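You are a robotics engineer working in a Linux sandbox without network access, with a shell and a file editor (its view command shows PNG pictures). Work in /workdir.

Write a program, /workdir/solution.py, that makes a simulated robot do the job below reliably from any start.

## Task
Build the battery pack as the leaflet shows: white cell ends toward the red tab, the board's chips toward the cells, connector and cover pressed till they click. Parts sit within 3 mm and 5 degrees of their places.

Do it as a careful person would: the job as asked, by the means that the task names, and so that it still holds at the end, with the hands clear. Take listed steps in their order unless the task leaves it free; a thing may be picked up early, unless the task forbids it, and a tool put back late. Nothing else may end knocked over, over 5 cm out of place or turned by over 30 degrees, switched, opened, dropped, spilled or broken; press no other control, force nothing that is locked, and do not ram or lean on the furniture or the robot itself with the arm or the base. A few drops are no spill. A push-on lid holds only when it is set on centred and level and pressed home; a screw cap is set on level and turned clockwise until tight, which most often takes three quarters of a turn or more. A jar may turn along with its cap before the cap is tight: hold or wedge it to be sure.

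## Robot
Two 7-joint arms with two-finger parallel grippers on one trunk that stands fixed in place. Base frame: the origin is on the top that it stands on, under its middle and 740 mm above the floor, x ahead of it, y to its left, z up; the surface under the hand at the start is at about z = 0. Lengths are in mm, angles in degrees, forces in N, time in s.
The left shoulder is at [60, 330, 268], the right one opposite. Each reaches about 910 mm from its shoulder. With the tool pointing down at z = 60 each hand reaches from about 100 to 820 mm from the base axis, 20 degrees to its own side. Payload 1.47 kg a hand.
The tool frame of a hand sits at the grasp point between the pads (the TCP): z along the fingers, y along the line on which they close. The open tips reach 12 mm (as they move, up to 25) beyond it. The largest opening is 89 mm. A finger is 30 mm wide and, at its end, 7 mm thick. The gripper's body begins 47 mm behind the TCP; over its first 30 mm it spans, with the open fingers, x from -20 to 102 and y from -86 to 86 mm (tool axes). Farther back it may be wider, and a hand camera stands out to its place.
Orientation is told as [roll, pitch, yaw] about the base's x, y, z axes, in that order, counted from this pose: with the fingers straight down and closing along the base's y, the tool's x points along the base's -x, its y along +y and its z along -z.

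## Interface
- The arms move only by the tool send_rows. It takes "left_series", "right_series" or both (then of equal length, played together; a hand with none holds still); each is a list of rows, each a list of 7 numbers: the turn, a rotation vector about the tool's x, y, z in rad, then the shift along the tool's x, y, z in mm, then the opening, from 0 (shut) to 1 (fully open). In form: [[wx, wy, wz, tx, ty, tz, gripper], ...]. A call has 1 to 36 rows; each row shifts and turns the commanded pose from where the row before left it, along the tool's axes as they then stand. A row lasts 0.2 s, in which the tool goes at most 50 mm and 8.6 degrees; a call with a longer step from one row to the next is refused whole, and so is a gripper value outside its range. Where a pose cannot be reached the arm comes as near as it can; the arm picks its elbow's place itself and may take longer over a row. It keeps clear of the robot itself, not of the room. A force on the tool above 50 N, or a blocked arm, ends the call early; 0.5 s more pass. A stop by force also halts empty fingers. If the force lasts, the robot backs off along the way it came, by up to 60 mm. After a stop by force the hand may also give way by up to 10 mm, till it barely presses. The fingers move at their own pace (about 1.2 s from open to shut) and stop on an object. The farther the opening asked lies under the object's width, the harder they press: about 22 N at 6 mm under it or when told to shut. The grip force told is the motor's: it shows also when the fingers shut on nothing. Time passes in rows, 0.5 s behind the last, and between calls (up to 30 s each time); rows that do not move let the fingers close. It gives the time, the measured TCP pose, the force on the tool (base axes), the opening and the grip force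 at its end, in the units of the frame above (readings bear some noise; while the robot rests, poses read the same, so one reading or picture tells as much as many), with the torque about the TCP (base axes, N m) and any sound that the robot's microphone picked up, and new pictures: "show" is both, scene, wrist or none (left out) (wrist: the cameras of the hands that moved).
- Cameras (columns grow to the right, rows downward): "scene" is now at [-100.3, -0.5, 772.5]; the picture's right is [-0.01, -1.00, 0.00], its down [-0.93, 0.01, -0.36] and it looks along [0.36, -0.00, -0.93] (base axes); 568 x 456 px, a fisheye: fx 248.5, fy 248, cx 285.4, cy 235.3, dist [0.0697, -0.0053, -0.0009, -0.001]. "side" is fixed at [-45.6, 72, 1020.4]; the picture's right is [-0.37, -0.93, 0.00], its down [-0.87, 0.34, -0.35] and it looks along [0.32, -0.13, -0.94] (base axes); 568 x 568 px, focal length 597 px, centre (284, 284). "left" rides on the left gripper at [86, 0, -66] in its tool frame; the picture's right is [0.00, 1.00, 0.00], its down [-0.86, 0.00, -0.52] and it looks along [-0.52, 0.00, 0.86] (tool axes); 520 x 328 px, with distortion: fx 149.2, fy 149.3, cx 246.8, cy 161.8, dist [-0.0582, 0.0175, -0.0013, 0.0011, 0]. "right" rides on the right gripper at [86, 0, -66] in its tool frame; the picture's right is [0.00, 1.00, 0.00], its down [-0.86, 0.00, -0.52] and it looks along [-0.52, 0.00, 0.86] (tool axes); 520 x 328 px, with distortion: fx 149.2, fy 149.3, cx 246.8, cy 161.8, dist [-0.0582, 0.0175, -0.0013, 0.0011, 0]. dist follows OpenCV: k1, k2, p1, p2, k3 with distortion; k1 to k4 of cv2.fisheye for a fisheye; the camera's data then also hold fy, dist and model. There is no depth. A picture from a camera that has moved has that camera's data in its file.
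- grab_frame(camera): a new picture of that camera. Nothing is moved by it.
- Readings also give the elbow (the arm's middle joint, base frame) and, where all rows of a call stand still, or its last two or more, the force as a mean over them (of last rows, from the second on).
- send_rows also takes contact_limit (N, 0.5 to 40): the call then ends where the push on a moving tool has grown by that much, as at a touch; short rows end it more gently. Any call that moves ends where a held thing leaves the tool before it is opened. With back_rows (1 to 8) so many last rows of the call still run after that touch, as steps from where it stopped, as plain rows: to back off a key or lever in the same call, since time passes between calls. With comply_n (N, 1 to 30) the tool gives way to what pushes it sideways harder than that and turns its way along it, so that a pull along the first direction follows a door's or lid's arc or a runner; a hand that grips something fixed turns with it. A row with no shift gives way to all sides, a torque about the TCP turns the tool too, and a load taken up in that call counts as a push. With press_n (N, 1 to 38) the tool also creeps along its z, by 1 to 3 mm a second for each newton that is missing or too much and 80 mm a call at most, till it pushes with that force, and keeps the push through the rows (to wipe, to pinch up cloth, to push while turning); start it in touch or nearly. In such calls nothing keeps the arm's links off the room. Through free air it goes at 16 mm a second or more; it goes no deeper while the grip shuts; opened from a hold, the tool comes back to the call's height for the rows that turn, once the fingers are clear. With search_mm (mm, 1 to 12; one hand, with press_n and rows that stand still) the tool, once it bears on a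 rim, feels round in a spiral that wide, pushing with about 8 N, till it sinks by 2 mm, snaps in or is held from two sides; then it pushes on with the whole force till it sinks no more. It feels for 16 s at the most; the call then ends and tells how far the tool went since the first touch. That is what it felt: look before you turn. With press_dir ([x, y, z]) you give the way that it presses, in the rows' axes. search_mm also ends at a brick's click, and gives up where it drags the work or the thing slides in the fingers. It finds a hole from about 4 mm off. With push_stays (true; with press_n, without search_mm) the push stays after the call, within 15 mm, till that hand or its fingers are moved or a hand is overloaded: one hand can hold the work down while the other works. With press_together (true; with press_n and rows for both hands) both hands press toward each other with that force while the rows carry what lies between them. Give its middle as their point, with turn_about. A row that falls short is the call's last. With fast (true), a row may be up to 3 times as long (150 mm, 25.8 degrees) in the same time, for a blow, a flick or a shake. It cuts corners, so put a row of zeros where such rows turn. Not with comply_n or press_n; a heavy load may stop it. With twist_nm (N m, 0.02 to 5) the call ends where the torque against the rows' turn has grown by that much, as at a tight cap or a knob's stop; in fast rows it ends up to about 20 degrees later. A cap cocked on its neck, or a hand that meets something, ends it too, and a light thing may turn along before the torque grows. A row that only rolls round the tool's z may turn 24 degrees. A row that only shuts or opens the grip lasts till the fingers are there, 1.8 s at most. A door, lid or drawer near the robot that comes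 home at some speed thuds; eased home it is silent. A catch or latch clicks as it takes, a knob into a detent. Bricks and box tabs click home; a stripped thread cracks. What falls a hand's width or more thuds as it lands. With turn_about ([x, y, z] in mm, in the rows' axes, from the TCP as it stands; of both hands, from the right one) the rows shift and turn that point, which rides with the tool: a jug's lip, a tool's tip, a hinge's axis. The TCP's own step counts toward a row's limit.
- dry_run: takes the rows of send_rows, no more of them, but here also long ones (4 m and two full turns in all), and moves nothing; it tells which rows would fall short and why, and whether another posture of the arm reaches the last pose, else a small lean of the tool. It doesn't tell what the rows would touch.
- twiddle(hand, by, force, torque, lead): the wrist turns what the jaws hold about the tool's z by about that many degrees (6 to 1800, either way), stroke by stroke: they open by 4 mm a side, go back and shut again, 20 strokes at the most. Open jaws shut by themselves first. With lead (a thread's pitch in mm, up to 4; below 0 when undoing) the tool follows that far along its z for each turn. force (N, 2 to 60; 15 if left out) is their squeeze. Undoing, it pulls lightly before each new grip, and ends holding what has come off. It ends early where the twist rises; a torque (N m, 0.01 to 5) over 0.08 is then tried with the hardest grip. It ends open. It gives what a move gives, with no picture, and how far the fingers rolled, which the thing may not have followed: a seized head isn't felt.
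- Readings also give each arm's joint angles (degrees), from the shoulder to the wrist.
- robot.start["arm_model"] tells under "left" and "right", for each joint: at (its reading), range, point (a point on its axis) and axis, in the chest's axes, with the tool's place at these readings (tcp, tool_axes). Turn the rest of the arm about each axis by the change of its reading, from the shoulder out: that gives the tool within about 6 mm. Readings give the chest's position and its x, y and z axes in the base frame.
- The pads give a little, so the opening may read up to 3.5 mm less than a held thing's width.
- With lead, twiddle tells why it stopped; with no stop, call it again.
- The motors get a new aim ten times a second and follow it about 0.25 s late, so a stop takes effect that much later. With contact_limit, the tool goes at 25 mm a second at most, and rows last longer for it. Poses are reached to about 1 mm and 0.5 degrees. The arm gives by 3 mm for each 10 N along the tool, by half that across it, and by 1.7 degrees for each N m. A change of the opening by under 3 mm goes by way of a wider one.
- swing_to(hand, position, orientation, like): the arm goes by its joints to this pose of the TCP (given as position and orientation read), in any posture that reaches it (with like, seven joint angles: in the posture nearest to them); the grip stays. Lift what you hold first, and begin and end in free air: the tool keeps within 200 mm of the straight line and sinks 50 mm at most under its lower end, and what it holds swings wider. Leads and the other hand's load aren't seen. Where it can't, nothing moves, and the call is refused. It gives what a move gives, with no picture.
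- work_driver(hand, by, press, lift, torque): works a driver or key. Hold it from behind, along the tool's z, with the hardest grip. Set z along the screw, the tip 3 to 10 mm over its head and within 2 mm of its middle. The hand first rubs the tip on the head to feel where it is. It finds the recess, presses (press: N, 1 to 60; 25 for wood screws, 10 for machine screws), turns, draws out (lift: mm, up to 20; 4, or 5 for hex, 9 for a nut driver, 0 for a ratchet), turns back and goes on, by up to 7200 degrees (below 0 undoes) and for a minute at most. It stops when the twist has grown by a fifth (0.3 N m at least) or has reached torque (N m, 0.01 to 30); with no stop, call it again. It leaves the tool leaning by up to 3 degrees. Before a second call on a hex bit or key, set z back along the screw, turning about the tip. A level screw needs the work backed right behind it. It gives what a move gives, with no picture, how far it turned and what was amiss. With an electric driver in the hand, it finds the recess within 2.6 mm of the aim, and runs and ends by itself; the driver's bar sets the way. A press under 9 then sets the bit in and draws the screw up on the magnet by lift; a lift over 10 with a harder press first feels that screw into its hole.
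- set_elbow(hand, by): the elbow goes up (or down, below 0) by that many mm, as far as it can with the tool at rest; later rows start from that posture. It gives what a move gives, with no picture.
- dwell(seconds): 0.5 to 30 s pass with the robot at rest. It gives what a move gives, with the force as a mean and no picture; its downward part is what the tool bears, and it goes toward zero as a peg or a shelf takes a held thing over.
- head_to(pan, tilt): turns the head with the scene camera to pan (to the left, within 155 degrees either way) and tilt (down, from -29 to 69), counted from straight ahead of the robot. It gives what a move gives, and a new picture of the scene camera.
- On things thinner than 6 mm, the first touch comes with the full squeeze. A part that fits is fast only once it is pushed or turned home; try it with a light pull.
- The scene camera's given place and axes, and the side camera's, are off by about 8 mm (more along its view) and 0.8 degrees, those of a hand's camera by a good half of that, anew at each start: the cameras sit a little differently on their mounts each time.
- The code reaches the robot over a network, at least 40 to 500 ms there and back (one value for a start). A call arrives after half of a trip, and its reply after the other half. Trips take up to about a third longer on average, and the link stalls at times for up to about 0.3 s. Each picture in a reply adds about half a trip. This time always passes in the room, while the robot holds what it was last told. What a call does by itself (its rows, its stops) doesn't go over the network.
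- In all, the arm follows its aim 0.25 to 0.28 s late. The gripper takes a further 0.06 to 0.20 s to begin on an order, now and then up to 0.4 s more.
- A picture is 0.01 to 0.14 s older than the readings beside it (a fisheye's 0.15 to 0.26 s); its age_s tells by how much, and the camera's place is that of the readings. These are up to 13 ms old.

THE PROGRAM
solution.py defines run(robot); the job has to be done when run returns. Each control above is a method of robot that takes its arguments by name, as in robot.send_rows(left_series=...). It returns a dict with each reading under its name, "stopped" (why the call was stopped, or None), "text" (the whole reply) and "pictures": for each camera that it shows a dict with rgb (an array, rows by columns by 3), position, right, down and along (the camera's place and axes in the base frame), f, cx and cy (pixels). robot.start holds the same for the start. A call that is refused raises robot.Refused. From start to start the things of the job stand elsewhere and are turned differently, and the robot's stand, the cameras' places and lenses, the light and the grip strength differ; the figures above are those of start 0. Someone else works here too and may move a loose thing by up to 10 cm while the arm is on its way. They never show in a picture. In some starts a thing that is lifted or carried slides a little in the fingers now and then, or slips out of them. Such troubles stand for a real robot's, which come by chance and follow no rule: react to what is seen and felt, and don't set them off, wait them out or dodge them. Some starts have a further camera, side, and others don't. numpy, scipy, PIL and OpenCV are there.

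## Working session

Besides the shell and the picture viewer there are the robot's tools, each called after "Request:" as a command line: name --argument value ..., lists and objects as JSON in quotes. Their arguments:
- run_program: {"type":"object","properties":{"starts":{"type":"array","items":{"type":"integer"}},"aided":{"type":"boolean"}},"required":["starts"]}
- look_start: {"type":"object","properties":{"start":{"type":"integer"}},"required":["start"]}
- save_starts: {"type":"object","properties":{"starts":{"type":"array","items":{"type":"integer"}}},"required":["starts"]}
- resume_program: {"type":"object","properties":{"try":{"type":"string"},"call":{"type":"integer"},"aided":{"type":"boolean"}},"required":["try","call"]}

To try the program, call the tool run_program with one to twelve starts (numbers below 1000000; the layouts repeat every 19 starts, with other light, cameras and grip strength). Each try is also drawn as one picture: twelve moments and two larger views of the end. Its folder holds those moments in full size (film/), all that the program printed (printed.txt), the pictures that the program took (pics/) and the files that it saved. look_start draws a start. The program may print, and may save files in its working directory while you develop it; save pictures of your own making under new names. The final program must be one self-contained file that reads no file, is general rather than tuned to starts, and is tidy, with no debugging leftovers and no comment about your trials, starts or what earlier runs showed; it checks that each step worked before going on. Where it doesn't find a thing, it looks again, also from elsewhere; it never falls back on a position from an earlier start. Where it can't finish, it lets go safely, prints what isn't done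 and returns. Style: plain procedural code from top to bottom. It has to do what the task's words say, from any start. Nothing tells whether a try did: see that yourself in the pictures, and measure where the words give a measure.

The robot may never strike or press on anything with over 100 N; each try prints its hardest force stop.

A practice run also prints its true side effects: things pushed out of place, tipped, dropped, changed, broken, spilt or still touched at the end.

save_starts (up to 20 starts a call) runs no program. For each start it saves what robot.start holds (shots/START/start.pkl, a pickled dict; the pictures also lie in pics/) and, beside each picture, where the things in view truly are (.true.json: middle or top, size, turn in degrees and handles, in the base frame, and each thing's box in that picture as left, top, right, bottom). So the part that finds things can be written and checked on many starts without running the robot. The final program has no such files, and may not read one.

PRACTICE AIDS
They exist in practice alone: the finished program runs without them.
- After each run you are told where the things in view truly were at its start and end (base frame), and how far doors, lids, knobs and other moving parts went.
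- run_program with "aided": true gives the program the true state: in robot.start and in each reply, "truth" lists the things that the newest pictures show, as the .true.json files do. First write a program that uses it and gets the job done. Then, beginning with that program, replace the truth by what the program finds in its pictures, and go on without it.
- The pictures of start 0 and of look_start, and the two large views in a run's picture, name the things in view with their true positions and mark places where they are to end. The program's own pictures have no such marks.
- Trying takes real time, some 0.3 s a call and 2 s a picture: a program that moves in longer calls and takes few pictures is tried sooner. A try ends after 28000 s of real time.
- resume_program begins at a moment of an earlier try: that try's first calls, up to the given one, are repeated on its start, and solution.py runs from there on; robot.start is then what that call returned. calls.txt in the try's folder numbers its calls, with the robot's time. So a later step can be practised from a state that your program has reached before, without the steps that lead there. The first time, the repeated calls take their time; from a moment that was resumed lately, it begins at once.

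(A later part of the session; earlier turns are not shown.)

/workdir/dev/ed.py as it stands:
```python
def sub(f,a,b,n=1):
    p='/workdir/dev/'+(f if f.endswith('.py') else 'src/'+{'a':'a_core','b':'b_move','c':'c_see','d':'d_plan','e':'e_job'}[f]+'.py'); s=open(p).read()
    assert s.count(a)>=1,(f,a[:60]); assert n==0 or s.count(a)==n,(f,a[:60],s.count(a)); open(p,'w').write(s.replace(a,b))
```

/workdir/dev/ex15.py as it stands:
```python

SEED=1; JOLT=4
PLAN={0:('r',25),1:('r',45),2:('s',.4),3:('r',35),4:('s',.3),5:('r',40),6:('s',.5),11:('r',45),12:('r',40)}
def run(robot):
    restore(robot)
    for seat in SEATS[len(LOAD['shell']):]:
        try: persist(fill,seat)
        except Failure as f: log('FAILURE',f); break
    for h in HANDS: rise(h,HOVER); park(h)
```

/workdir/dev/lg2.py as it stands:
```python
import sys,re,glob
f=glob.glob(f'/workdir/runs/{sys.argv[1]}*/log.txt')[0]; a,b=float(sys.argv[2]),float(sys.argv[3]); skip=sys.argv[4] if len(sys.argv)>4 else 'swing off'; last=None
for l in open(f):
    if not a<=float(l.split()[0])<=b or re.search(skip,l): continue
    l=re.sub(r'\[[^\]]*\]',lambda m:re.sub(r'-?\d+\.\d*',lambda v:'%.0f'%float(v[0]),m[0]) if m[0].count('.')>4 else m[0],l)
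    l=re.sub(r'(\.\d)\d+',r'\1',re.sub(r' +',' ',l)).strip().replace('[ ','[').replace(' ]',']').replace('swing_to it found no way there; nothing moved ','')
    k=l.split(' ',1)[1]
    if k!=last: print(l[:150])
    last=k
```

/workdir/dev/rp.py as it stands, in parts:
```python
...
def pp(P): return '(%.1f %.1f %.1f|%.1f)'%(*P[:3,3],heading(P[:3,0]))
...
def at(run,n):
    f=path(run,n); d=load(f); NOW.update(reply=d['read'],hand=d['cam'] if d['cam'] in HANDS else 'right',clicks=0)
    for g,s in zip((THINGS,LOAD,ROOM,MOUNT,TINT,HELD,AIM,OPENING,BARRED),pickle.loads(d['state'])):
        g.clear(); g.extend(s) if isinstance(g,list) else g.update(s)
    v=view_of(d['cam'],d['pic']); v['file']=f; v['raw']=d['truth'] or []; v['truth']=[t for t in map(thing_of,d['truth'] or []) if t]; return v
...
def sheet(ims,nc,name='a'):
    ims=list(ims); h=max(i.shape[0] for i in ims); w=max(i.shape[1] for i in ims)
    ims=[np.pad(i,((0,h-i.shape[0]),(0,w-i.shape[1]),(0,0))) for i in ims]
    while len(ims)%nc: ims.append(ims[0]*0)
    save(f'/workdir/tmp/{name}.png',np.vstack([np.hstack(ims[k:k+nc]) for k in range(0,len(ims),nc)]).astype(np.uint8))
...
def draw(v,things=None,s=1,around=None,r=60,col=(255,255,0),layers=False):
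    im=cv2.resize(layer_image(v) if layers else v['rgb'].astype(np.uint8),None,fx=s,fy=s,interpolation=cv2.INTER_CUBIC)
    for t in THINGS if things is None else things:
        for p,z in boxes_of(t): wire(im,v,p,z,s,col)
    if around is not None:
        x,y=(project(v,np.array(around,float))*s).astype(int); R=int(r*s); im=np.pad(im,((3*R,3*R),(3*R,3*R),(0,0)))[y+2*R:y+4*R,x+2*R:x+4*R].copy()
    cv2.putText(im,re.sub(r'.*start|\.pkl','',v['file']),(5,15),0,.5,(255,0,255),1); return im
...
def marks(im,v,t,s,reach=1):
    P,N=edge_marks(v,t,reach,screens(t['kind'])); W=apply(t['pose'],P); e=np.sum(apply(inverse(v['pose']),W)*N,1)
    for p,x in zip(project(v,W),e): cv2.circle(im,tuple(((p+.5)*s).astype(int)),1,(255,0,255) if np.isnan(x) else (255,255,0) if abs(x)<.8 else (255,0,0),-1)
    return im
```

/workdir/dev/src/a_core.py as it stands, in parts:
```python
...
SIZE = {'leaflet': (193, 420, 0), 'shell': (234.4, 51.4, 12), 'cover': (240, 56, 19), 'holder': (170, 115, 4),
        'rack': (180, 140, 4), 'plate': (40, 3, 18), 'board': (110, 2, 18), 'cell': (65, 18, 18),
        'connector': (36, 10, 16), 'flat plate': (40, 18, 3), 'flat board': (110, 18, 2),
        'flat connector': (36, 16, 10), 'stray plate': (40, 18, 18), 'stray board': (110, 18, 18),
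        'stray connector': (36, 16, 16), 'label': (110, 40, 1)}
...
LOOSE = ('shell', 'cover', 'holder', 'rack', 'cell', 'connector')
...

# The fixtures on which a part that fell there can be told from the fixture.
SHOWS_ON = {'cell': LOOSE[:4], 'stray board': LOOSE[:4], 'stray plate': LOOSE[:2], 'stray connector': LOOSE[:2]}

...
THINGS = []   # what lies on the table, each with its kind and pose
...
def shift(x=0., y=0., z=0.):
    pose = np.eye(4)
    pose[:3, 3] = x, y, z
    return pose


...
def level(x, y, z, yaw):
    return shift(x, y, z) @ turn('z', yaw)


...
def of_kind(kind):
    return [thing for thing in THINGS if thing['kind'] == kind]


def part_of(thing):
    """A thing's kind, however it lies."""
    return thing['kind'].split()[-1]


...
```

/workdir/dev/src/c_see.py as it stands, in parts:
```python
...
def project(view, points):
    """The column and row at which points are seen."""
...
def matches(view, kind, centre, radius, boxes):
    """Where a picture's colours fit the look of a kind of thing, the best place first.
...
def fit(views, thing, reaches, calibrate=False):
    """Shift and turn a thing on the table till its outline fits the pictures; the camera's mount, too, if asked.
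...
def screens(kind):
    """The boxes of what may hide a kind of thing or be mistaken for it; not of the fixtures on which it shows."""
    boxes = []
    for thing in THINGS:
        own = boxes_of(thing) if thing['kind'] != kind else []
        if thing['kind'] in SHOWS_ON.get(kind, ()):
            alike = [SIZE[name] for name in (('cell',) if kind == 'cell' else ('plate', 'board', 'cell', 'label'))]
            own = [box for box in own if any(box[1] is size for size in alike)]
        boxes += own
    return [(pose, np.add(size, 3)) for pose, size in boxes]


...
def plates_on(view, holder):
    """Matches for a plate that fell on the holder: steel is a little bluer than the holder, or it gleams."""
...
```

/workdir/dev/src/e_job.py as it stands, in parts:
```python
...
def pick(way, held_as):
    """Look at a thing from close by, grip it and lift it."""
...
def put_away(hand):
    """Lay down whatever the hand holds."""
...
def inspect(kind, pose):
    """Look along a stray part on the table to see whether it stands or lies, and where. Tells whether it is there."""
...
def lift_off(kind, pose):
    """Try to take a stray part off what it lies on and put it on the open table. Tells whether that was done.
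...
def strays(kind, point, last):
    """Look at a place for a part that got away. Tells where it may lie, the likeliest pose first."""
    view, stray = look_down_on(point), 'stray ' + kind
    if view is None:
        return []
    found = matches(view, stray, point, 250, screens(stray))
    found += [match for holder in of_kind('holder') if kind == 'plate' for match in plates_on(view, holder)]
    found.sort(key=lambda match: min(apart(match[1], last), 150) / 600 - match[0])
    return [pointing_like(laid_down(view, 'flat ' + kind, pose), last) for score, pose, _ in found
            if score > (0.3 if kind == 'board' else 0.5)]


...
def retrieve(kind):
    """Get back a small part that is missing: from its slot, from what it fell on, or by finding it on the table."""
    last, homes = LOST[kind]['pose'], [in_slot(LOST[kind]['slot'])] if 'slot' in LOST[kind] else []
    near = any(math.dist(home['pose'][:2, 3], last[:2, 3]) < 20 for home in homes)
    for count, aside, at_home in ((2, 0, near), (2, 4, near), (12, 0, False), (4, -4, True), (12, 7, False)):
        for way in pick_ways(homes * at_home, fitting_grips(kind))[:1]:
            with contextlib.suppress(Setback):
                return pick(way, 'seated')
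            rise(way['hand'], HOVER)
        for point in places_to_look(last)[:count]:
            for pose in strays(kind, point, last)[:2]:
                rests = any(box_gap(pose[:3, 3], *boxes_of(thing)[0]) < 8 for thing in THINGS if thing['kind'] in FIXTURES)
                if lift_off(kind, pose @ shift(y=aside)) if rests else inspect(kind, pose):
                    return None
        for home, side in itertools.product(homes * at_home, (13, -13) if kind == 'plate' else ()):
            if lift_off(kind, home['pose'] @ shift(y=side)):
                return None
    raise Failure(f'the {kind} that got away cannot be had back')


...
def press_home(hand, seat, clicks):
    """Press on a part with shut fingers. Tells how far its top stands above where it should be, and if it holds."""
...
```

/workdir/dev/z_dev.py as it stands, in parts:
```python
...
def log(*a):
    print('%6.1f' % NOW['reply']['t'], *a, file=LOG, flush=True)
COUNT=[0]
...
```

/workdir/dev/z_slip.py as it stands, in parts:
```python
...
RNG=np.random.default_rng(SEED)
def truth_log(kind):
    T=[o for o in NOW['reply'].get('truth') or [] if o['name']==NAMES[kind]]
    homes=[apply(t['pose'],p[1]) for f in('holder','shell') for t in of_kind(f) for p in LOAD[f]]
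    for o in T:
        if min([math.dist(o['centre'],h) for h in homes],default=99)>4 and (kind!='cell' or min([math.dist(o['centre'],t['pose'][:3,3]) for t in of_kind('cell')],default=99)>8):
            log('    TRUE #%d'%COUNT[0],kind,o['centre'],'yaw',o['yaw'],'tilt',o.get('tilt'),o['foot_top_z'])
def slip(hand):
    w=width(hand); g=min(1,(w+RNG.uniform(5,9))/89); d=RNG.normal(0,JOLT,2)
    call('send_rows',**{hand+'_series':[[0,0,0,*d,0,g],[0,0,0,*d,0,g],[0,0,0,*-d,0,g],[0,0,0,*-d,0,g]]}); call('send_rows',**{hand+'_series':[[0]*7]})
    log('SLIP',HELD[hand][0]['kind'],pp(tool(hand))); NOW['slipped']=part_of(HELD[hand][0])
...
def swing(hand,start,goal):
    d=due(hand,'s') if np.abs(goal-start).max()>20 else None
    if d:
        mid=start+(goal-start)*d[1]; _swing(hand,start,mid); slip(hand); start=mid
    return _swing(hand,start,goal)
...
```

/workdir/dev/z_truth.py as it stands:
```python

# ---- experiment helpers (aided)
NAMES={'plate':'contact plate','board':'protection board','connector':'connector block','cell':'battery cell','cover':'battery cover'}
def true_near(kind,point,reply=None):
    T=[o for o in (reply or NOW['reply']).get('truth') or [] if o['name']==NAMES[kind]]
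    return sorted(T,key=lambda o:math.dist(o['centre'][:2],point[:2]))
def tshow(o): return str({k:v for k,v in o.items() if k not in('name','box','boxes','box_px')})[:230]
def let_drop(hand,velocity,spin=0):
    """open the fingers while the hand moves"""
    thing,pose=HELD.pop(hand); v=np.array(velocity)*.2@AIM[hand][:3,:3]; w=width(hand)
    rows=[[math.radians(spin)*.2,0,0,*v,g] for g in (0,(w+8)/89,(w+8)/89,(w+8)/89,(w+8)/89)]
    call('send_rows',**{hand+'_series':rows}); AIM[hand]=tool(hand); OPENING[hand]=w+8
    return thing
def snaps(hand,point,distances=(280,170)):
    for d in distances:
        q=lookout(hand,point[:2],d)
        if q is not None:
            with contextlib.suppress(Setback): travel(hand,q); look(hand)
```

View /workdir/tmp/a.png

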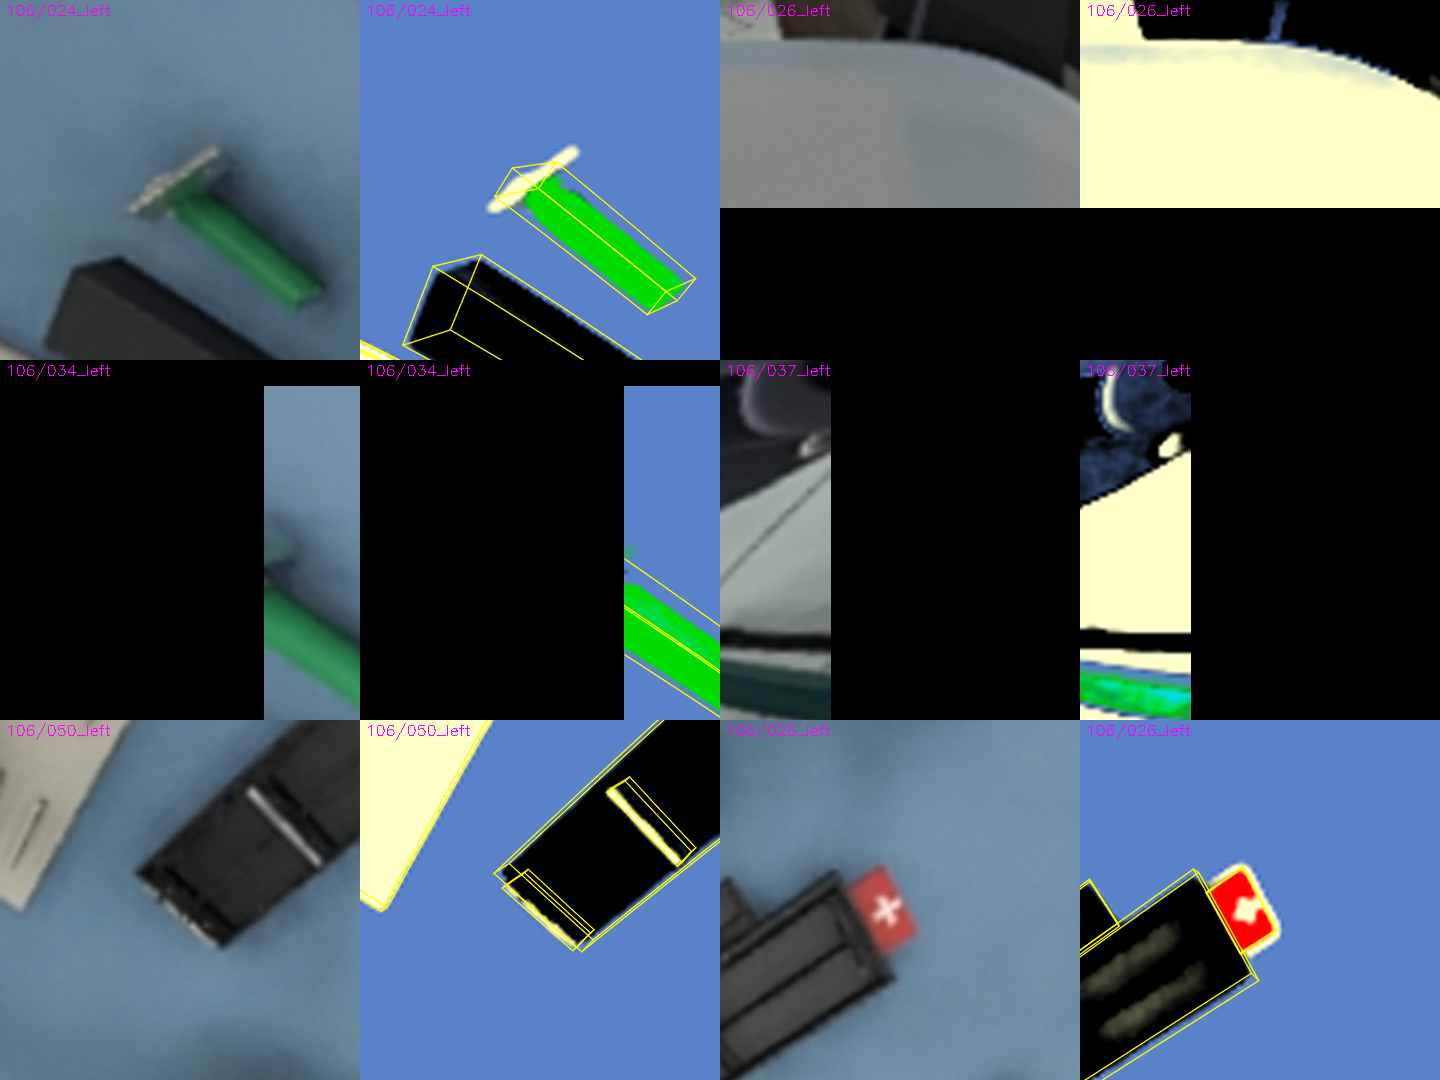

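```bash
cd /workdir/dev; python3 - <<'E'
from ed import sub
sub('e',"(0.3 if kind == 'board' else 0.5)]","(0.42 if kind == 'board' else 0.55)]")
sub('e',"""                if lift_off(kind, pose @ shift(y=aside)) if rests else inspect(kind, pose):
""","""                if (not rests and inspect(kind, pose)) or lift_off(kind, pose @ shift(y=aside)):
""")
sub('e',"""                return pick(way, 'seated')
            rise""","""                pick(way, 'seated')
                return put_away(way['hand']) if kind == 'plate' else None
            rise""")
sub('a',"SHOWS_ON = {'cell': LOOSE[:4], 'stray board': LOOSE[:4], 'stray plate': LOOSE[:2], 'stray connector': LOOSE[:2]}",
"SHOWS_ON = {'cell': ('shell', 'cover', 'holder', 'rack'), 'stray board': ('shell', 'cover', 'holder', 'rack', 'cell'),\n            'stray plate': ('shell', 'cover', 'cell'), 'stray connector': ('shell', 'cover', 'cell')}")
sub('a',"# The fixtures on which a part that fell there can be told from the fixture.","# The things against which a part that fell on them still shows.")
sub('c',"not of the fixtures on which it shows.","not of the things against which it shows.")
sub('c',"""            alike = [SIZE[name] for name in (('cell',) if kind == 'cell' else ('plate', 'board', 'cell', 'label'))]
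            own = [box for box in own if any(box[1] is size for size in alike)]
""","""            own = [box for box in own if box[1] is SIZE[kind.split()[-1]] or (box[1] is SIZE['label'] and kind != 'cell')]
""")
sub('z_slip.py',"slip(hand); start=mid","slip(hand); return False")
sub('z_slip.py',"d=RNG.normal(0,JOLT,2)","d=RNG.normal(0,JOLT,2); a=math.radians(RNG.choice((-1,1))*SPIN)")
sub('z_slip.py',"[[0,0,0,*d,0,g],[0,0,0,*d,0,g],[0,0,0,*-d,0,g],[0,0,0,*-d,0,g]]","[[a,0,0,0,0,0,0],[a,0,0,0,0,0,0],[0,0,0,*d,0,g],[0,0,0,*d,0,g],[0,0,0,*-d,0,g],[0,0,0,*-d,0,g],[-a,0,0,0,0,0,g],[-a,0,0,0,0,0,g]]")
sub('z_slip.py',"            log('    TRUE #%d'%COUNT[0],kind,o['centre'],'yaw',o['yaw'],'tilt',o.get('tilt'),o['foot_top_z'])","            m=(kind,o['centre'],'yaw',o['yaw'],'tilt',o.get('tilt'),o['foot_top_z'])\n            if m not in SAID: log('    TRUE #%d'%COUNT[0],*m); SAID.append(m)")
sub('z_slip.py',"RNG=","SAID=[]; RNG=")
sub('ex15.py',"SEED=1; JOLT=4","SEED=2; JOLT=3; SPIN=7")
E
cat > lg3.py <<'E'
import sys,subprocess
print(subprocess.run(['python3','/workdir/dev/lg2.py',sys.argv[1],sys.argv[2] if len(sys.argv)>2 else '0',sys.argv[3] if len(sys.argv)>3 else '99999','fit #|press |lower|heard|swing off|reach_down|strays #\d+ *$|press_home.*True'],capture_output=True,text=True).stdout)
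E
./mk.sh src/*.py z_dev.py z_res.py z_truth.py ex15.py z_slip.py
```

```text
(no output)
```

Request:
resume_program --try "019_start106" --call 90 --aided true

```text
start 106: the program ran to its end; ended at 3806 s after 1764 calls; force stops 0; side effects: none; picture: runs/027_start106/film.png
truly, at the start (base frame, mm): battery shell middle [173.0, 133.0, 6.0], turned -69.0 degrees; battery cell middle [552.0, 280.0, 9.0], turned 62.0 degrees; battery cell middle [383.0, -184.0, 9.0], turned -98.0 degrees; battery cell middle [360.0, 153.0, 13.0], turned -69.0 degrees; battery cell middle [246.0, -153.0, 9.0], turned -117.0 degrees; battery cell middle [366.0, 300.0, 9.0], turned 33.0 degrees; battery cell middle [294.0, -11.0, 9.0], turned -90.0 degrees; contact plate middle [366.0, -333.0, 13.0], turned -90.0 degrees; contact plate middle [366.0, -373.0, 13.0], turned -90.0 degrees; contact plate middle [367.0, -413.0, 13.0], turned -90.0 degrees; contact plate middle [367.0, -453.0, 13.0], turned -90.0 degrees; protection board middle [431.0, -392.0, 13.0], turned -90.0 degrees; connector block middle [139.0, -169.0, 8.0], turned 165.0 degrees; battery cover middle [472.0, -110.0, 10.0], turned -92.0 degrees; ribbed cell holder middle [370.0, 152.0, 4.0], turned -90.0 degrees; leaflet middle [624.0, -123.0, 133.0], turned -89.0 degrees
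truly, at the end (base frame, mm): battery shell middle [231.0, 49.0, 6.0], turned -99.0 degrees; battery cell middle [218.0, -16.0, 12.0], turned -99.0 degrees; battery cell middle [230.0, 58.0, 12.0], turned -99.0 degrees; battery cell middle [219.0, 134.0, 12.0], turned -99.0 degrees; battery cell middle [209.0, 61.0, 12.0], turned -99.0 degrees; battery cell middle [196.0, -11.0, 12.0], turned -99.0 degrees; battery cell middle [241.0, 130.0, 12.0], turned -99.0 degrees; contact plate middle [202.0, -50.0, 12.0], turned 81.0 degrees; contact plate middle [214.0, 23.0, 12.0], turned 81.0 degrees; contact plate middle [226.0, 96.0, 12.0], turned 81.0 degrees; contact plate middle [236.0, 169.0, 12.0], turned -99.0 degrees; protection board middle [243.0, 56.0, 12.0], turned -99.0 degrees; connector block middle [250.0, -6.0, 11.0], turned -99.0 degrees; battery cover middle [221.0, 59.0, 16.0], turned 81.0 degrees
```

```bash
cd /workdir/dev; python3 lg3.py 027_start106 2>/dev/null
```

```text
223.2 pick plate right cost 1.0 grip 0.0 (367.7 -453.1 13.0|0.7) [-22 -10 0 156 0 34 -22]
243.4 SLIP plate (367.5 -452.3 60.9|0.7)
244.4 SETBACK the plate slipped from the hand #2
244.4 retrieve plate (366.6 -451.9 55.2|0.7)
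244.4 pick plate right cost 0.0 grip 0.0 (367.4 -452.9 13.0|0.7) [-22 -10 0 156 0 34 -22]
248.1 TRUE #3 plate [367.0, -480.0, 4.0] yaw 90.0 tilt 109 [0.0, 9.0]
255.8 SETBACK the plate is not where it was last seen #3
261.4 strays #4 (365.9 -482.8 1.5|0.0) (378.3 -200.7 1.5|-60.0)
280.3 set_down (280.0 -401.0 27.8|-90.0)
293.7 lift_off plate (365.9 -482.8 1.5|0.0) True
293.7 retrieve plate (279.1 -400.6 9.8|-0.2)
297.2 TRUE #5 plate [279.0, -396.0, 2.0] yaw -91.0 tilt 90 [0.0, 3.0]
297.2 strays #5 (279.1 -396.5 1.5|-0.0) (237.9 -165.9 1.5|-60.0)
302.0 inspect plate (279.1 -396.5 1.5|-0.0) -> [('flat plate', '(279.2 -396.2 1.5|-0.4)', None)]
302.0 pick flat plate left cost 2.2 grip 0.0 (279.2 -396.2 1.5|-0.4) [62 52 14 78 1 23 -23]
324.1 meeting left [-67 77 85 144 -3 33 -92] [38 -38 2 163 59 26 12]
374.7 fill DONE 1 plate
377.6 pick plate right cost 0.0 grip 0.0 (366.4 -412.0 13.0|0.4) [-15 -13 -0 159 -0 34 -15]
396.9 SLIP plate (367.6 -412.0 81.3|0.5)
396.9 SETBACK the plate slipped from the hand #10
396.9 retrieve plate (367.6 -412.0 58.3|0.5)
396.9 pick plate right cost 0.0 grip 0.0 (366.8 -412.2 13.0|0.6) [-15 -13 -0 159 -0 34 -16]
399.8 TRUE #11 plate [368.0, -433.0, 6.0] yaw 89.0 tilt 90 [4.0, 7.0]
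407.3 SETBACK the plate is not where it was last seen #11
412.8 strays #12 (224.8 -164.9 1.5|-48.0) (379.2 -202.0 1.5|-48.0)
420.2 inspect plate (224.8 -164.9 1.5|-48.0) -> []
435.3 SETBACK the plate is not where it was last seen #13
437.9 lift_off plate (224.8 -164.9 1.5|-48.0) False
442.5 inspect plate (379.2 -202.0 1.5|-48.0) -> []
454.2 SETBACK the plate is not where it was last seen #14
456.9 lift_off plate (379.2 -202.0 1.5|-48.0) False
479.6 SETBACK the plate is not where it was last seen #15
482.3 lift_off plate (366.7 -399.9 13.0|0.7) False
496.1 set_down (280.0 -399.0 27.8|90.6)
509.8 lift_off plate (367.0 -425.9 13.0|0.7) True
509.8 retrieve plate (280.0 -399.9 10.2|0.7)
513.4 TRUE #16 plate [280.0, -406.0, 2.0] yaw -63.0 tilt 90 [0.0, 3.0]
513.4 strays #16 (280.0 -406.0 1.5|-0.0) (232.7 -173.3 1.5|-48.0)
521.0 inspect plate (280.0 -406.0 1.5|-0.0) -> [('flat plate', '(280.2 -405.5 1.5|0.3)', None)]
521.0 pick flat plate left cost 2.3 grip 0.0 (280.2 -405.5 1.5|0.3) [63 54 13 75 1 24 -22]
541.7 meeting left [-67 77 85 144 -3 33 -92] [38 -38 2 163 59 26 12]
600.6 fill DONE 2 plate
603.0 pick plate right cost 0.1 grip 0.0 (366.8 -372.4 13.0|0.6) [-8 -15 0 160 0 34 -8]
623.8 SLIP plate (375.6 -203.6 79.8|68.9)
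623.8 SETBACK the plate slipped from the hand #21
623.8 no travel right [22 -9 -1 155 -0 34 -47] [67 -0 -0 146 0 35 -104] [141 132 37 291 67 42]
623.8 retrieve plate (375.7 -203.6 56.8|68.9)
626.6 TRUE #22 plate [416.0, -220.0, 2.0] yaw 135.0 tilt 90 [0.0, 3.0]
626.6 strays #22 (416.8 -220.8 1.5|108.0)
632.3 inspect plate (416.8 -220.8 1.5|108.0) -> [('flat plate', '(416.7 -219.9 1.5|117.7)', None)]
632.3 pick flat plate left cost 2.8 grip 0.0 (416.7 -219.9 1.5|117.7) [85 51 -28 76 -10 58 99]
654.0 meeting left [-67 77 85 144 -3 33 -92] [38 -38 2 163 59 26 12]
707.2 fill DONE 3 plate
709.6 pick plate right cost 0.1 grip 0.0 (366.1 -332.7 13.0|0.8) [-0 -15 -0 161 -0 34 -1]
728.8 SLIP plate (366.0 -332.1 70.7|0.8)
729.9 SETBACK the plate slipped from the hand #27
729.9 retrieve plate (365.8 -333.5 53.7|0.8)
729.9 pick plate right cost 0.1 grip 0.0 (366.5 -332.6 13.0|0.8) [-0 -15 -0 161 -0 34 -1]
732.5 TRUE #28 plate [365.0, -311.0, 6.0] yaw 92.0 tilt 90 [4.0, 7.0]
740.1 SETBACK the plate is not where it was last seen #28
745.6 strays #29 (366.8 -314.0 5.5|-0.0) (363.0 -302.6 1.5|0.0) (222.9 -168.8 1.5|-36.0)
766.6 set_down (360.0 -261.0 27.8|-90.1)
777.4 lift_off plate (366.8 -314.0 5.5|-0.0) True
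777.4 retrieve plate (359.9 -260.6 9.7|-0.1)
785.5 TRUE #30 plate [360.0, -257.0, 2.0] yaw 93.0 tilt 90 [0.0, 3.0]
785.5 strays #30 (359.1 -256.4 1.5|-0.0) (291.2 -27.9 1.5|-36.0) (196.5 -71.1 1.5|-12.0)
791.1 inspect plate (359.1 -256.4 1.5|-0.0) -> [('flat plate', '(359.7 -256.6 1.5|1.4)', None)]
791.1 pick flat plate right cost 2.9 grip 0.0 (359.7 -256.6 1.5|1.4) [26 -4 4 150 -33 54 142]
808.0 meeting right [-67 77 85 144 -3 33 -92] [38 -38 2 163 59 26 12]
811.0 REFUSED [-62 19 95 104 -21 69 2] [22 -4 8 150 -32 54 142]
813.9 REFUSED [-62 19 95 104 -21 69 2] [-18 7 49 127 -26 61 71]
863.8 fill DONE 4 plate
866.4 pick board right cost 1.0 grip 0.0 (431.9 -391.3 13.0|-89.3) [-9 -2 0 147 0 35 -100]
891.5 SLIP board (442.9 -241.8 78.6|87.9)
891.5 SETBACK the board slipped from the hand #35
891.5 no travel right [5 1 8 144 0 35 -75] [65 6 -0 137 0 37 -16] [93 172 35 266 92 39]
891.5 retrieve board (442.8 -241.8 55.6|-92.1)
894.3 TRUE #36 board [424.0, -245.0, 1.0] yaw -91.0 tilt 90 [0.0, 2.0]
894.3 strays #36 (426.3 -244.8 1.0|-92.0)
900.4 inspect board (426.3 -244.8 1.0|-92.0) -> []
917.2 set_down (318.4 -267.6 28.8|88.1)
931.1 lift_off board (426.3 -244.8 1.0|-92.0) True
931.1 retrieve board (320.4 -219.5 9.9|-92.0)
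934.4 TRUE #38 board [319.0, -219.0, 1.0] yaw -90.0 tilt 90 [0.0, 2.0]
934.4 strays #38 (320.4 -219.6 1.0|-92.0)
940.6 inspect board (320.4 -219.6 1.0|-92.0) -> []
959.4 set_down (321.8 -172.5 28.8|-92.2)
967.6 lift_off board (320.4 -219.6 1.0|-92.0) True
967.6 retrieve board (321.6 -218.8 9.5|-92.1)
972.2 TRUE #40 board [321.0, -219.0, 1.0] yaw -92.0 tilt 90 [0.0, 2.0]
1018.9 strays #49 (327.7 -220.2 1.0|-92.0)
1024.9 inspect board (327.7 -220.2 1.0|-92.0) -> []
1040.1 set_down (321.5 -172.4 28.8|-91.8)
1050.2 lift_off board (327.7 -220.2 1.0|-92.0) True
1050.2 retrieve board (320.7 -219.8 9.6|-91.7)
1055.8 TRUE #51 board [318.0, -218.0, 1.0] yaw -95.0 tilt 90 [0.0, 2.0]
1084.3 strays #57 (319.7 -218.8 1.0|-92.0)
1092.3 inspect board (319.7 -218.8 1.0|-92.0) -> []
1108.6 set_down (321.7 -172.5 28.8|-92.1)
1116.8 lift_off board (319.7 -218.8 1.0|-92.0) True
1116.8 retrieve board (319.3 -220.8 9.6|-92.1)
1121.4 TRUE #59 board [317.0, -221.0, 1.0] yaw -95.0 tilt 90 [0.0, 2.0]
1175.8 strays #70 (321.1 -221.3 1.0|-96.0)
1182.7 inspect board (321.1 -221.3 1.0|-96.0) -> []
1201.3 set_down (324.9 -172.7 28.8|-96.0)
1209.4 lift_off board (321.1 -221.3 1.0|-96.0) True
1209.4 retrieve board (319.9 -219.8 9.7|-96.0)
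1213.8 TRUE #72 board [319.0, -220.0, 1.0] yaw -98.0 tilt 90 [0.0, 2.0]
1265.4 strays #82 (313.8 -218.7 1.0|-96.0)
1272.6 marks_on 0.0
1272.6 inspect board (313.8 -218.7 1.0|-96.0) -> [('flat board', '(318.3 -220.4 1.0|-97.4)', 90)]
1272.6 pick flat board right cost 4.6 grip 0.0 (318.3 -220.4 1.0|-97.4) [115 8 -72 142 -13 59 148]
1279.1 SETBACK the board is not where it was last seen #84
1279.1 retrieve board (318.3 -220.4 1.0|-97.4)
1340.0 strays #96 (321.2 -221.3 1.0|-96.0)
1346.5 inspect board (321.2 -221.3 1.0|-96.0) -> []
1364.9 set_down (325.1 -172.7 28.8|-96.2)
1375.0 lift_off board (321.2 -221.3 1.0|-96.0) True
1375.0 retrieve board (320.2 -219.9 9.4|-96.1)
1379.3 TRUE #98 board [319.0, -219.0, 1.0] yaw -98.0 tilt 90 [0.0, 2.0]
1435.0 strays #109 (321.2 -221.3 1.0|-100.0)
1441.7 inspect board (321.2 -221.3 1.0|-100.0) -> []
1458.7 set_down (328.2 -173.1 28.8|-99.9)
1468.0 lift_off board (321.2 -221.3 1.0|-100.0) True
1468.0 retrieve board (320.1 -220.5 9.7|-100.0)
1472.2 TRUE #111 board [320.0, -219.0, 1.0] yaw -100.0 tilt 90 [0.0, 2.0]
1526.0 strays #122 (325.3 -219.2 1.0|-100.0)
1532.6 inspect board (325.3 -219.2 1.0|-100.0) -> []
1551.0 set_down (328.3 -173.2 28.8|-100.1)
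1560.3 lift_off board (325.3 -219.2 1.0|-100.0) True
1560.3 retrieve board (320.1 -220.3 9.5|-100.0)
1564.4 TRUE #124 board [318.0, -222.0, 1.0] yaw -102.0 tilt 90 [0.0, 2.0]
1608.2 strays #133 (323.6 -222.3 1.0|-104.0)
1614.8 marks_on 0.0
1614.8 inspect board (323.6 -222.3 1.0|-104.0) -> [('flat board', '(317.6 -221.8 1.0|-102.2)', 90)]
1614.8 pick flat board right cost 4.6 grip 0.0 (317.6 -221.8 1.0|-102.2) [109 9 -68 141 -11 60 149]
1621.6 SETBACK the board is not where it was last seen #135
1621.6 retrieve board (317.6 -221.8 1.0|-102.2)
1670.9 strays #145 (323.6 -222.3 1.0|-104.0)
1677.3 marks_on 0.0
1677.3 inspect board (323.6 -222.3 1.0|-104.0) -> [('flat board', '(317.3 -222.3 1.0|-102.3)', 90)]
1677.3 pick flat board right cost 4.6 grip 0.0 (317.3 -222.3 1.0|-102.3) [109 9 -68 141 -11 60 149]
1683.7 SETBACK the board is not where it was last seen #147
1683.7 retrieve board (317.3 -222.3 1.0|-102.3)
1732.9 strays #157 (323.6 -222.3 1.0|-104.0)
1739.3 marks_on 0.0
1739.3 inspect board (323.6 -222.3 1.0|-104.0) -> [('flat board', '(317.8 -221.7 1.0|-102.2)', 90)]
1739.3 pick flat board right cost 4.6 grip 0.0 (317.8 -221.7 1.0|-102.2) [109 9 -68 140 -11 60 149]
1745.7 SETBACK the board is not where it was last seen #159
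1745.7 retrieve board (317.8 -221.7 1.0|-102.2)
1794.3 strays #169 (323.6 -222.3 1.0|-104.0)
1800.8 marks_on 0.0
1800.8 inspect board (323.6 -222.3 1.0|-104.0) -> [('flat board', '(317.8 -221.9 1.0|-102.2)', 90)]
1800.8 pick flat board right cost 4.6 grip 0.0 (317.8 -221.9 1.0|-102.2) [109 9 -68 141 -11 60 149]
1807.4 SETBACK the board is not where it was last seen #171
1807.4 retrieve board (317.8 -221.9 1.0|-102.2)
1856.1 strays #181 (323.6 -222.3 1.0|-104.0)
1862.3 marks_on 0.0
1862.3 inspect board (323.6 -222.3 1.0|-104.0) -> [('flat board', '(317.8 -221.5 1.0|-102.3)', 90)]
1862.3 pick flat board right cost 4.6 grip 0.0 (317.8 -221.5 1.0|-102.3) [109 9 -67 140 -11 60 150]
1868.8 SETBACK the board is not where it was last seen #183
1868.8 retrieve board (317.8 -221.5 1.0|-102.3)
1918.0 strays #193 (323.6 -222.3 1.0|-104.0)
1924.4 marks_on 0.0
1924.4 inspect board (323.6 -222.3 1.0|-104.0) -> [('flat board', '(317.8 -221.9 1.0|-102.3)', 90)]
1924.4 pick flat board right cost 4.6 grip 0.0 (317.8 -221.9 1.0|-102.3) [109 9 -68 140 -11 60 149]
1930.9 SETBACK the board is not where it was last seen #195
1930.9 retrieve board (317.8 -221.9 1.0|-102.3)
1981.8 strays #205 (323.6 -222.3 1.0|-104.0)
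1988.2 marks_on 0.0
1988.2 inspect board (323.6 -222.3 1.0|-104.0) -> [('flat board', '(317.6 -221.7 1.0|-102.3)', 90)]
1988.2 pick flat board right cost 4.6 grip 0.0 (317.6 -221.7 1.0|-102.3) [109 9 -68 141 -11 60 150]
1994.6 SETBACK the board is not where it was last seen #207
1994.6 retrieve board (317.6 -221.7 1.0|-102.3)
2044.3 strays #217 (323.6 -222.3 1.0|-104.0)
2050.8 marks_on 0.0
2050.8 inspect board (323.6 -222.3 1.0|-104.0) -> [('flat board', '(317.8 -221.7 1.0|-102.2)', 90)]
2050.8 pick flat board right cost 4.6 grip 0.0 (317.8 -221.7 1.0|-102.2) [109 9 -68 140 -11 60 149]
2057.5 SETBACK the board is not where it was last seen #219
2057.5 retrieve board (317.8 -221.7 1.0|-102.2)
2105.8 strays #229 (323.6 -222.3 1.0|-104.0)
2111.8 marks_on 0.0
2111.8 inspect board (323.6 -222.3 1.0|-104.0) -> [('flat board', '(317.6 -221.9 1.0|-102.2)', 90)]
2111.8 pick flat board right cost 4.6 grip 0.0 (317.6 -221.9 1.0|-102.2) [109 9 -68 141 -11 60 149]
2118.3 SETBACK the board is not where it was last seen #231
2118.3 retrieve board (317.6 -221.9 1.0|-102.2)
2179.2 strays #243 (321.2 -223.4 1.0|-104.0)
2185.7 inspect board (321.2 -223.4 1.0|-104.0) -> []
2203.2 set_down (331.5 -173.8 28.8|-104.0)
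2212.6 lift_off board (321.2 -223.4 1.0|-104.0) True
2212.6 retrieve board (319.6 -219.4 9.5|-104.1)
2216.5 TRUE #245 board [319.0, -219.0, 1.0] yaw -105.0 tilt 90 [0.0, 2.0]
2249.4 strays #252 (321.7 -222.4 1.0|-104.0)
2255.5 marks_on 0.0
2255.5 inspect board (321.7 -222.4 1.0|-104.0) -> [('flat board', '(318.8 -219.6 1.0|-105.2)', 90)]
2255.5 pick flat board right cost 4.6 grip 0.0 (318.8 -219.6 1.0|-105.2) [105 11 -65 139 -8 61 150]
2262.0 SETBACK the board is not where it was last seen #254
2262.0 retrieve board (318.8 -219.6 1.0|-105.2)
2299.8 strays #262 (320.9 -220.5 1.0|-104.0)
2306.2 marks_on 0.0
2306.2 inspect board (320.9 -220.5 1.0|-104.0) -> [('flat board', '(318.9 -219.7 1.0|-105.0)', 90)]
2306.2 pick flat board right cost 4.6 grip 0.0 (318.9 -219.7 1.0|-105.0) [99 9 -59 139 -11 62 151]
2312.3 SETBACK the board is not where it was last seen #264
2312.3 retrieve board (318.9 -219.7 1.0|-105.0)
2373.3 strays #276 (321.2 -221.3 1.0|-104.0)
2380.0 inspect board (321.2 -221.3 1.0|-104.0) -> []
2398.1 set_down (331.5 -173.8 28.8|-104.0)
2407.4 lift_off board (321.2 -221.3 1.0|-104.0) True
2407.4 retrieve board (320.1 -219.7 9.5|-104.0)
2411.2 TRUE #278 board [318.0, -218.0, 1.0] yaw -106.0 tilt 90 [0.0, 2.0]
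2468.6 strays #289 (321.2 -221.3 1.0|-108.0)
2475.1 inspect board (321.2 -221.3 1.0|-108.0) -> []
2492.6 set_down (334.6 -174.7 28.8|-107.9)
2501.8 lift_off board (321.2 -221.3 1.0|-108.0) True
2501.8 retrieve board (320.0 -219.7 9.5|-107.9)
2505.6 TRUE #291 board [319.0, -219.0, 1.0] yaw -110.0 tilt 90 [0.0, 2.0]
2561.4 strays #302 (321.2 -221.3 1.0|-108.0)
2568.0 inspect board (321.2 -221.3 1.0|-108.0) -> []
2585.3 set_down (334.6 -174.7 28.8|-107.9)
2594.7 lift_off board (321.2 -221.3 1.0|-108.0) True
2594.7 retrieve board (320.2 -218.7 9.7|-108.0)
2598.5 TRUE #304 board [318.0, -218.0, 1.0] yaw -111.0 tilt 90 [0.0, 2.0]
2631.2 strays #311 (320.3 -221.7 1.0|-112.0)
2637.4 marks_on 0.0
2637.4 inspect board (320.3 -221.7 1.0|-112.0) -> [('flat board', '(317.9 -218.4 1.0|-110.7)', 90)]
2637.4 pick flat board right cost 4.9 grip 0.0 (317.9 -218.4 1.0|-110.7) [107 16 -68 137 -1 62 148]
2645.0 SETBACK the board is not where it was last seen #313
2645.0 retrieve board (317.9 -218.4 1.0|-110.7)
2694.1 strays #323 (323.6 -220.2 1.0|-112.0)
2700.6 marks_on 0.0
2700.6 inspect board (323.6 -220.2 1.0|-112.0) -> [('flat board', '(318.0 -218.6 1.0|-110.8)', 90)]
2700.6 pick flat board right cost 4.9 grip 0.0 (318.0 -218.6 1.0|-110.8) [107 16 -68 137 -1 62 148]
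2708.1 SETBACK the board is not where it was last seen #325
2708.1 retrieve board (318.0 -218.6 1.0|-110.8)
2769.7 strays #337 (321.2 -221.3 1.0|-112.0)
2776.1 inspect board (321.2 -221.3 1.0|-112.0) -> []
2793.9 set_down (317.7 -175.8 28.8|-111.8)
2803.4 lift_off board (321.2 -221.3 1.0|-112.0) True
2803.4 retrieve board (299.9 -219.9 9.6|-111.8)
2807.4 TRUE #339 board [298.0, -220.0, 1.0] yaw -114.0 tilt 90 [0.0, 2.0]
2862.7 strays #350 (302.6 -221.3 1.0|-112.0)
2869.4 inspect board (302.6 -221.3 1.0|-112.0) -> []
2884.9 set_down (317.7 -175.9 28.8|68.1)
2894.2 lift_off board (302.6 -221.3 1.0|-112.0) True
2894.2 retrieve board (299.8 -219.8 9.9|-111.9)
2897.4 TRUE #352 board [296.0, -220.0, 1.0] yaw -116.0 tilt 90 [0.0, 2.0]
2897.4 strays #352 (295.6 -224.0 1.0|-116.0)
2903.1 inspect board (295.6 -224.0 1.0|-116.0) -> []
2917.4 set_down (320.9 -177.2 28.8|64.0)
2926.6 lift_off board (295.6 -224.0 1.0|-116.0) True
2926.6 retrieve board (299.1 -220.0 9.7|-116.0)
2929.8 TRUE #354 board [300.0, -216.0, 1.0] yaw -117.0 tilt 90 [0.0, 2.0]
2929.8 strays #354 (301.1 -218.0 1.0|-116.0)
2935.8 inspect board (301.1 -218.0 1.0|-116.0) -> []
2949.8 set_down (320.9 -177.3 28.8|63.9)
2959.1 lift_off board (301.1 -218.0 1.0|-116.0) True
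2959.1 retrieve board (300.2 -220.4 9.5|-116.1)
2962.3 TRUE #356 board [299.0, -218.0, 1.0] yaw -118.0 tilt 90 [0.0, 2.0]
2962.3 strays #356 (298.1 -222.5 1.0|-120.0)
2968.0 inspect board (298.1 -222.5 1.0|-120.0) -> []
2982.7 set_down (323.6 -178.7 28.8|60.2)
2992.0 lift_off board (298.1 -222.5 1.0|-120.0) True
2992.0 retrieve board (299.8 -219.5 9.6|-119.8)
2995.3 TRUE #358 board [302.0, -216.0, 1.0] yaw -120.0 tilt 90 [0.0, 2.0]
2995.3 strays #358 (301.8 -221.7 1.0|-120.0)
3000.9 inspect board (301.8 -221.7 1.0|-120.0) -> []
3015.5 set_down (323.7 -178.8 28.8|60.1)
3024.8 lift_off board (301.8 -221.7 1.0|-120.0) True
3024.8 retrieve board (300.4 -220.8 9.6|-120.0)
3028.0 TRUE #360 board [301.0, -216.0, 1.0] yaw -121.0 tilt 90 [0.0, 2.0]
3028.0 strays #360 (300.4 -220.8 1.0|-120.0)
3033.8 inspect board (300.4 -220.8 1.0|-120.0) -> []
3048.8 set_down (323.8 -178.8 28.8|60.0)
3058.0 lift_off board (300.4 -220.8 1.0|-120.0) True
3058.0 retrieve board (299.5 -220.0 9.7|-120.0)
3061.2 strays #362 (299.4 -220.1 1.0|-124.0)
3066.9 inspect board (299.4 -220.1 1.0|-124.0) -> []
3081.0 set_down (326.6 -180.6 28.8|56.0)
3089.2 lift_off board (299.4 -220.1 1.0|-124.0) True
3089.2 SETBACK no board came to hand #363
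3089.2 retrieve board (300.5 -219.0 9.7|-124.0)
3092.4 TRUE #364 board [303.0, -217.0, 1.0] yaw -123.0 tilt 90 [0.0, 2.0]
3092.4 strays #364 (302.5 -221.1 1.0|-124.0)
3098.2 inspect board (302.5 -221.1 1.0|-124.0) -> []
3112.4 set_down (326.7 -180.6 28.8|55.9)
3120.9 lift_off board (302.5 -221.1 1.0|-124.0) True
3120.9 retrieve board (299.9 -219.9 9.7|-124.2)
3124.3 TRUE #366 board [302.0, -217.0, 1.0] yaw -124.0 tilt 90 [0.0, 2.0]
3124.3 strays #366 (301.9 -217.9 1.0|-128.0)
3130.1 inspect board (301.9 -217.9 1.0|-128.0) -> []
3144.4 set_down (329.4 -182.6 28.8|51.9)
3153.7 lift_off board (301.9 -217.9 1.0|-128.0) True
3153.7 retrieve board (298.6 -220.0 9.6|-128.1)
3156.9 TRUE #368 board [299.0, -221.0, 1.0] yaw -127.0 tilt 90 [0.0, 2.0]
3156.9 strays #368 (298.6 -224.2 1.0|-128.0)
3162.8 inspect board (298.6 -224.2 1.0|-128.0) -> []
3177.0 set_down (329.3 -182.5 28.8|52.0)
3186.5 lift_off board (298.6 -224.2 1.0|-128.0) True
3186.5 retrieve board (299.8 -220.4 9.8|-128.0)
3189.7 TRUE #370 board [301.0, -219.0, 1.0] yaw -128.0 tilt 90 [0.0, 2.0]
3189.7 strays #370 (299.7 -222.5 1.0|-128.0)
3195.4 inspect board (299.7 -222.5 1.0|-128.0) -> []
3209.3 set_down (329.4 -182.6 28.8|51.9)
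3218.6 lift_off board (299.7 -222.5 1.0|-128.0) True
3218.6 retrieve board (299.7 -220.1 9.6|-128.1)
3221.8 TRUE #372 board [301.0, -217.0, 1.0] yaw -129.0 tilt 90 [0.0, 2.0]
3221.8 strays #372 (299.6 -220.1 1.0|-132.0)
3228.1 inspect board (299.6 -220.1 1.0|-132.0) -> []
3242.1 set_down (311.8 -184.6 28.8|48.1)
3251.6 lift_off board (299.6 -220.1 1.0|-132.0) True
3251.6 retrieve board (279.8 -219.8 9.6|-131.9)
3254.8 TRUE #374 board [282.0, -218.0, 1.0] yaw -131.0 tilt 90 [0.0, 2.0]
3254.8 strays #374 (281.8 -219.9 1.0|-132.0)
3263.4 marks_on 0.0
3263.4 inspect board (281.8 -219.9 1.0|-132.0) -> [('flat board', '(282.2 -217.8 1.0|-131.2)', 90)]
3263.4 pick flat board right cost 4.5 grip 2.0 (282.2 -217.8 1.0|-131.2) [36 5 -1 138 -7 67 -9]
3281.4 meeting right [25 26 -2 97 41 93 -21] [38 -38 2 163 59 26 12]
3325.7 fill DONE 5 board
3329.4 pick cell right cost 1.0 grip 0.0 (359.2 154.1 13.0|-67.9) [58 29 -0 103 0 48 36]
3355.3 SLIP cell (359.6 153.6 70.7|21.1)
3356.4 SETBACK the cell slipped from the hand #379
3362.3 TRUE #380 cell [340.0, 144.0, 13.0] yaw -4.0 tilt 84 [3.0, 23.0]
3362.3 search {} ce(246,-152) ce(383,-184) ce(291,-9) ce(366,300) ce(552,281) ce(340,144)
3362.3 pick cell right cost 1.0 grip 0.0 (291.3 -9.0 9.0|-91.7) [54 1 -0 144 0 35 -124]
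3399.0 TRUE #384 cell [241.0, 131.0, 12.0] yaw -99.0 tilt 24 [0.0, 24.0]
3399.0 fill DONE 6 cell
3401.7 pick cell right cost 0.0 grip 0.0 (340.0 143.7 13.0|-3.7) [59 26 -0 108 0 46 -27]
3426.1 SLIP cell (278.2 144.0 77.9|38.8)
3426.1 SETBACK the cell slipped from the hand #387
3426.1 no travel right [64 21 1 116 -0 43 27] [71 16 -0 123 0 41 80] [215 116 35 248 85 33]
3432.1 TRUE #388 cell [286.0, 174.0, 9.0] yaw -78.0 tilt 68 [-3.0, 21.0]
3432.1 search {} ce(246,-153) ce(383,-184) ce(366,300) ce(552,281) ce(286,174)
3432.1 pick cell right cost 1.0 grip 0.0 (285.9 173.7 9.0|-77.4) [66 26 -0 108 0 46 -127]
3468.2 TRUE #392 cell [219.0, 134.0, 12.0] yaw -99.0 tilt 50 [-1.0, 25.0]
3468.2 fill DONE 7 cell
3472.5 pick cell right cost 0.0 grip 0.0 (382.8 -184.0 9.0|-96.8) [24 -6 0 152 0 34 31]
3504.5 fill DONE 8 cell
3507.1 pick cell left cost 1.1 grip 0.0 (244.8 -152.7 9.0|-116.4) [69 20 0 117 -0 43 43]
3543.0 fill DONE 9 cell
3545.6 pick cell left cost 0.0 grip 0.0 (552.0 281.3 9.0|62.1) [6 17 -0 122 0 41 -22]
3578.4 fill DONE 10 cell
3581.3 pick cell left cost 0.2 grip 0.0 (366.0 300.4 9.0|32.5) [6 -15 0 161 0 34 -52]
3612.4 fill DONE 11 cell
3615.2 pick connector left cost 0.8 grip 0.0 (137.1 -169.8 8.0|167.7) [70 19 12 120 -6 42 73]
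3636.6 SLIP connector (138.9 -167.8 77.8|-14.7)
3636.6 SETBACK the connector slipped from the hand #414
3636.6 retrieve connector (138.9 -167.8 52.8|165.3)
3645.0 TRUE #415 connector [143.0, -172.0, 8.0] yaw 165.0 tilt 0 [0.0, 16.0]
3645.0 strays #415 (141.2 -174.7 5.0|168.0) (204.1 -40.0 17.0|168.0)
3652.6 REFUSED [67 19 18 120 -8 42 78] [32 -3 10 107 -4 76 74]
3654.3 REFUSED [67 19 18 120 -8 42 78] [48 8 15 114 -7 59 77]
3655.7 REFUSED [67 19 18 120 -8 42 78] [58 14 16 117 -8 50 77]
3658.1 move err 12.0 d 115 [58 14 16 117 -8 50 77] [63 18 20 120 -10 43 80]
3658.1 SETBACK the left arm finds no way #415
3658.1 no travel left [63 18 20 120 -10 43 80] [67 19 18 120 -8 42 78] [339 34 59 344 29 54]
3658.1 retrieve connector (138.9 -167.8 52.8|165.3)
3666.2 strays #416 (141.2 -172.6 5.0|168.0) (204.1 -40.0 17.0|168.0)
3677.3 inspect connector (141.2 -172.6 5.0|168.0) -> [('connector', '(143.5 -172.0 8.0|164.6)', None)]
3677.3 pick connector left cost 0.4 grip 0.0 (143.5 -172.0 8.0|164.6) [81 19 -0 119 0 42 -115]
3719.2 fill DONE 12 connector
3719.2 pick cover left cost 0.0 grip 0.0 (471.5 -106.5 9.5|87.9) [47 34 -0 95 0 51 -45]
3744.3 SLIP cover (471.8 -106.2 68.6|-92.3)
3745.3 SETBACK the cover slipped from the hand #421
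3751.2 TRUE #422 cover [465.0, -103.0, 10.0] yaw -93.0 tilt 0 [0.0, 19.0]
3751.2 search {} co(465,-104)
3751.2 pick cover right cost 0.0 grip 0.0 (464.8 -103.7 9.5|87.4) [29 12 0 129 -0 39 122]
3803.3 fill DONE 13 cover
```

```bash
cd /workdir/dev; export OMP_NUM_THREADS=1; cat > t15.py <<'E'
from rp import *
ims=[]
for n in (37,39,83,84,40,355):
    v=at('027_start106',n); o=[o for o in v['raw'] if 'board' in o['name']][0]; THINGS[:]=[t for t in THINGS if part_of(t)!='board']
    t={'kind':'flat board','pose':level(*o['centre'],o['yaw'])}; s=2.5
    for lay in (False,True):
        im=draw(v,[],s=s,layers=lay)
        if lay: marks(im,v,t,s,2)
        x,y=(project(v,t['pose'][:3,3])*s).astype(int); R=180
        ims.append(np.pad(im,((R,R),(R,R),(0,0)))[y:y+2*R,x:x+2*R])
    print(n,fit([v],dict(t),(2,1)),' '.join('%.2f%s'%(s,pp(p)) for s,p,_ in matches(v,'flat board',o['centre'][:2],30,screens('flat board'))))
v=at('027_start106',12); H=of_kind('holder')[0]
for c in ((368,-433,6),(379,-202,6)):
  for lay in (False,True): ims.append(draw(v,[],s=4,around=c,r=45,layers=lay))
print(' '.join('%.2f%s'%(s,pp(p)) for s,p,_ in matches(v,'stray plate',(367,-412),250,screens('stray plate'))+plates_on(v,H)))
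sheet(ims,4)
E
python3 t15.py
```

```text
37 ([np.float64(0.7745664739884393)], np.float64(12.000022078692947)) 0.54(422.0 -265.0 1.0|88.0)
39 ([np.float64(0.6820809248554913)], np.float64(12.000012161761738)) 0.54(319.0 -235.0 1.0|88.0)
83 ([np.float64(0.9248554913294798)], np.float64(17.00001762326504)) 0.74(319.0 -220.0 1.0|84.0)
84 ([np.float64(0.3236994219653179)], np.float64(12.000000959133288)) 
40 ([0], 0) 
355 ([np.float64(0.6802325581395349)], np.float64(12.00003097224567)) 0.54(296.0 -224.0 1.0|64.0)
0.71(233.0 -174.0 9.0|132.0) 0.55(381.0 -208.0 9.0|132.0) 0.41(531.0 -312.0 9.0|96.0) 0.36(371.6 -372.6 9.0|180.0) 0.30(385.6 -436.6 9.0|96.0)
```

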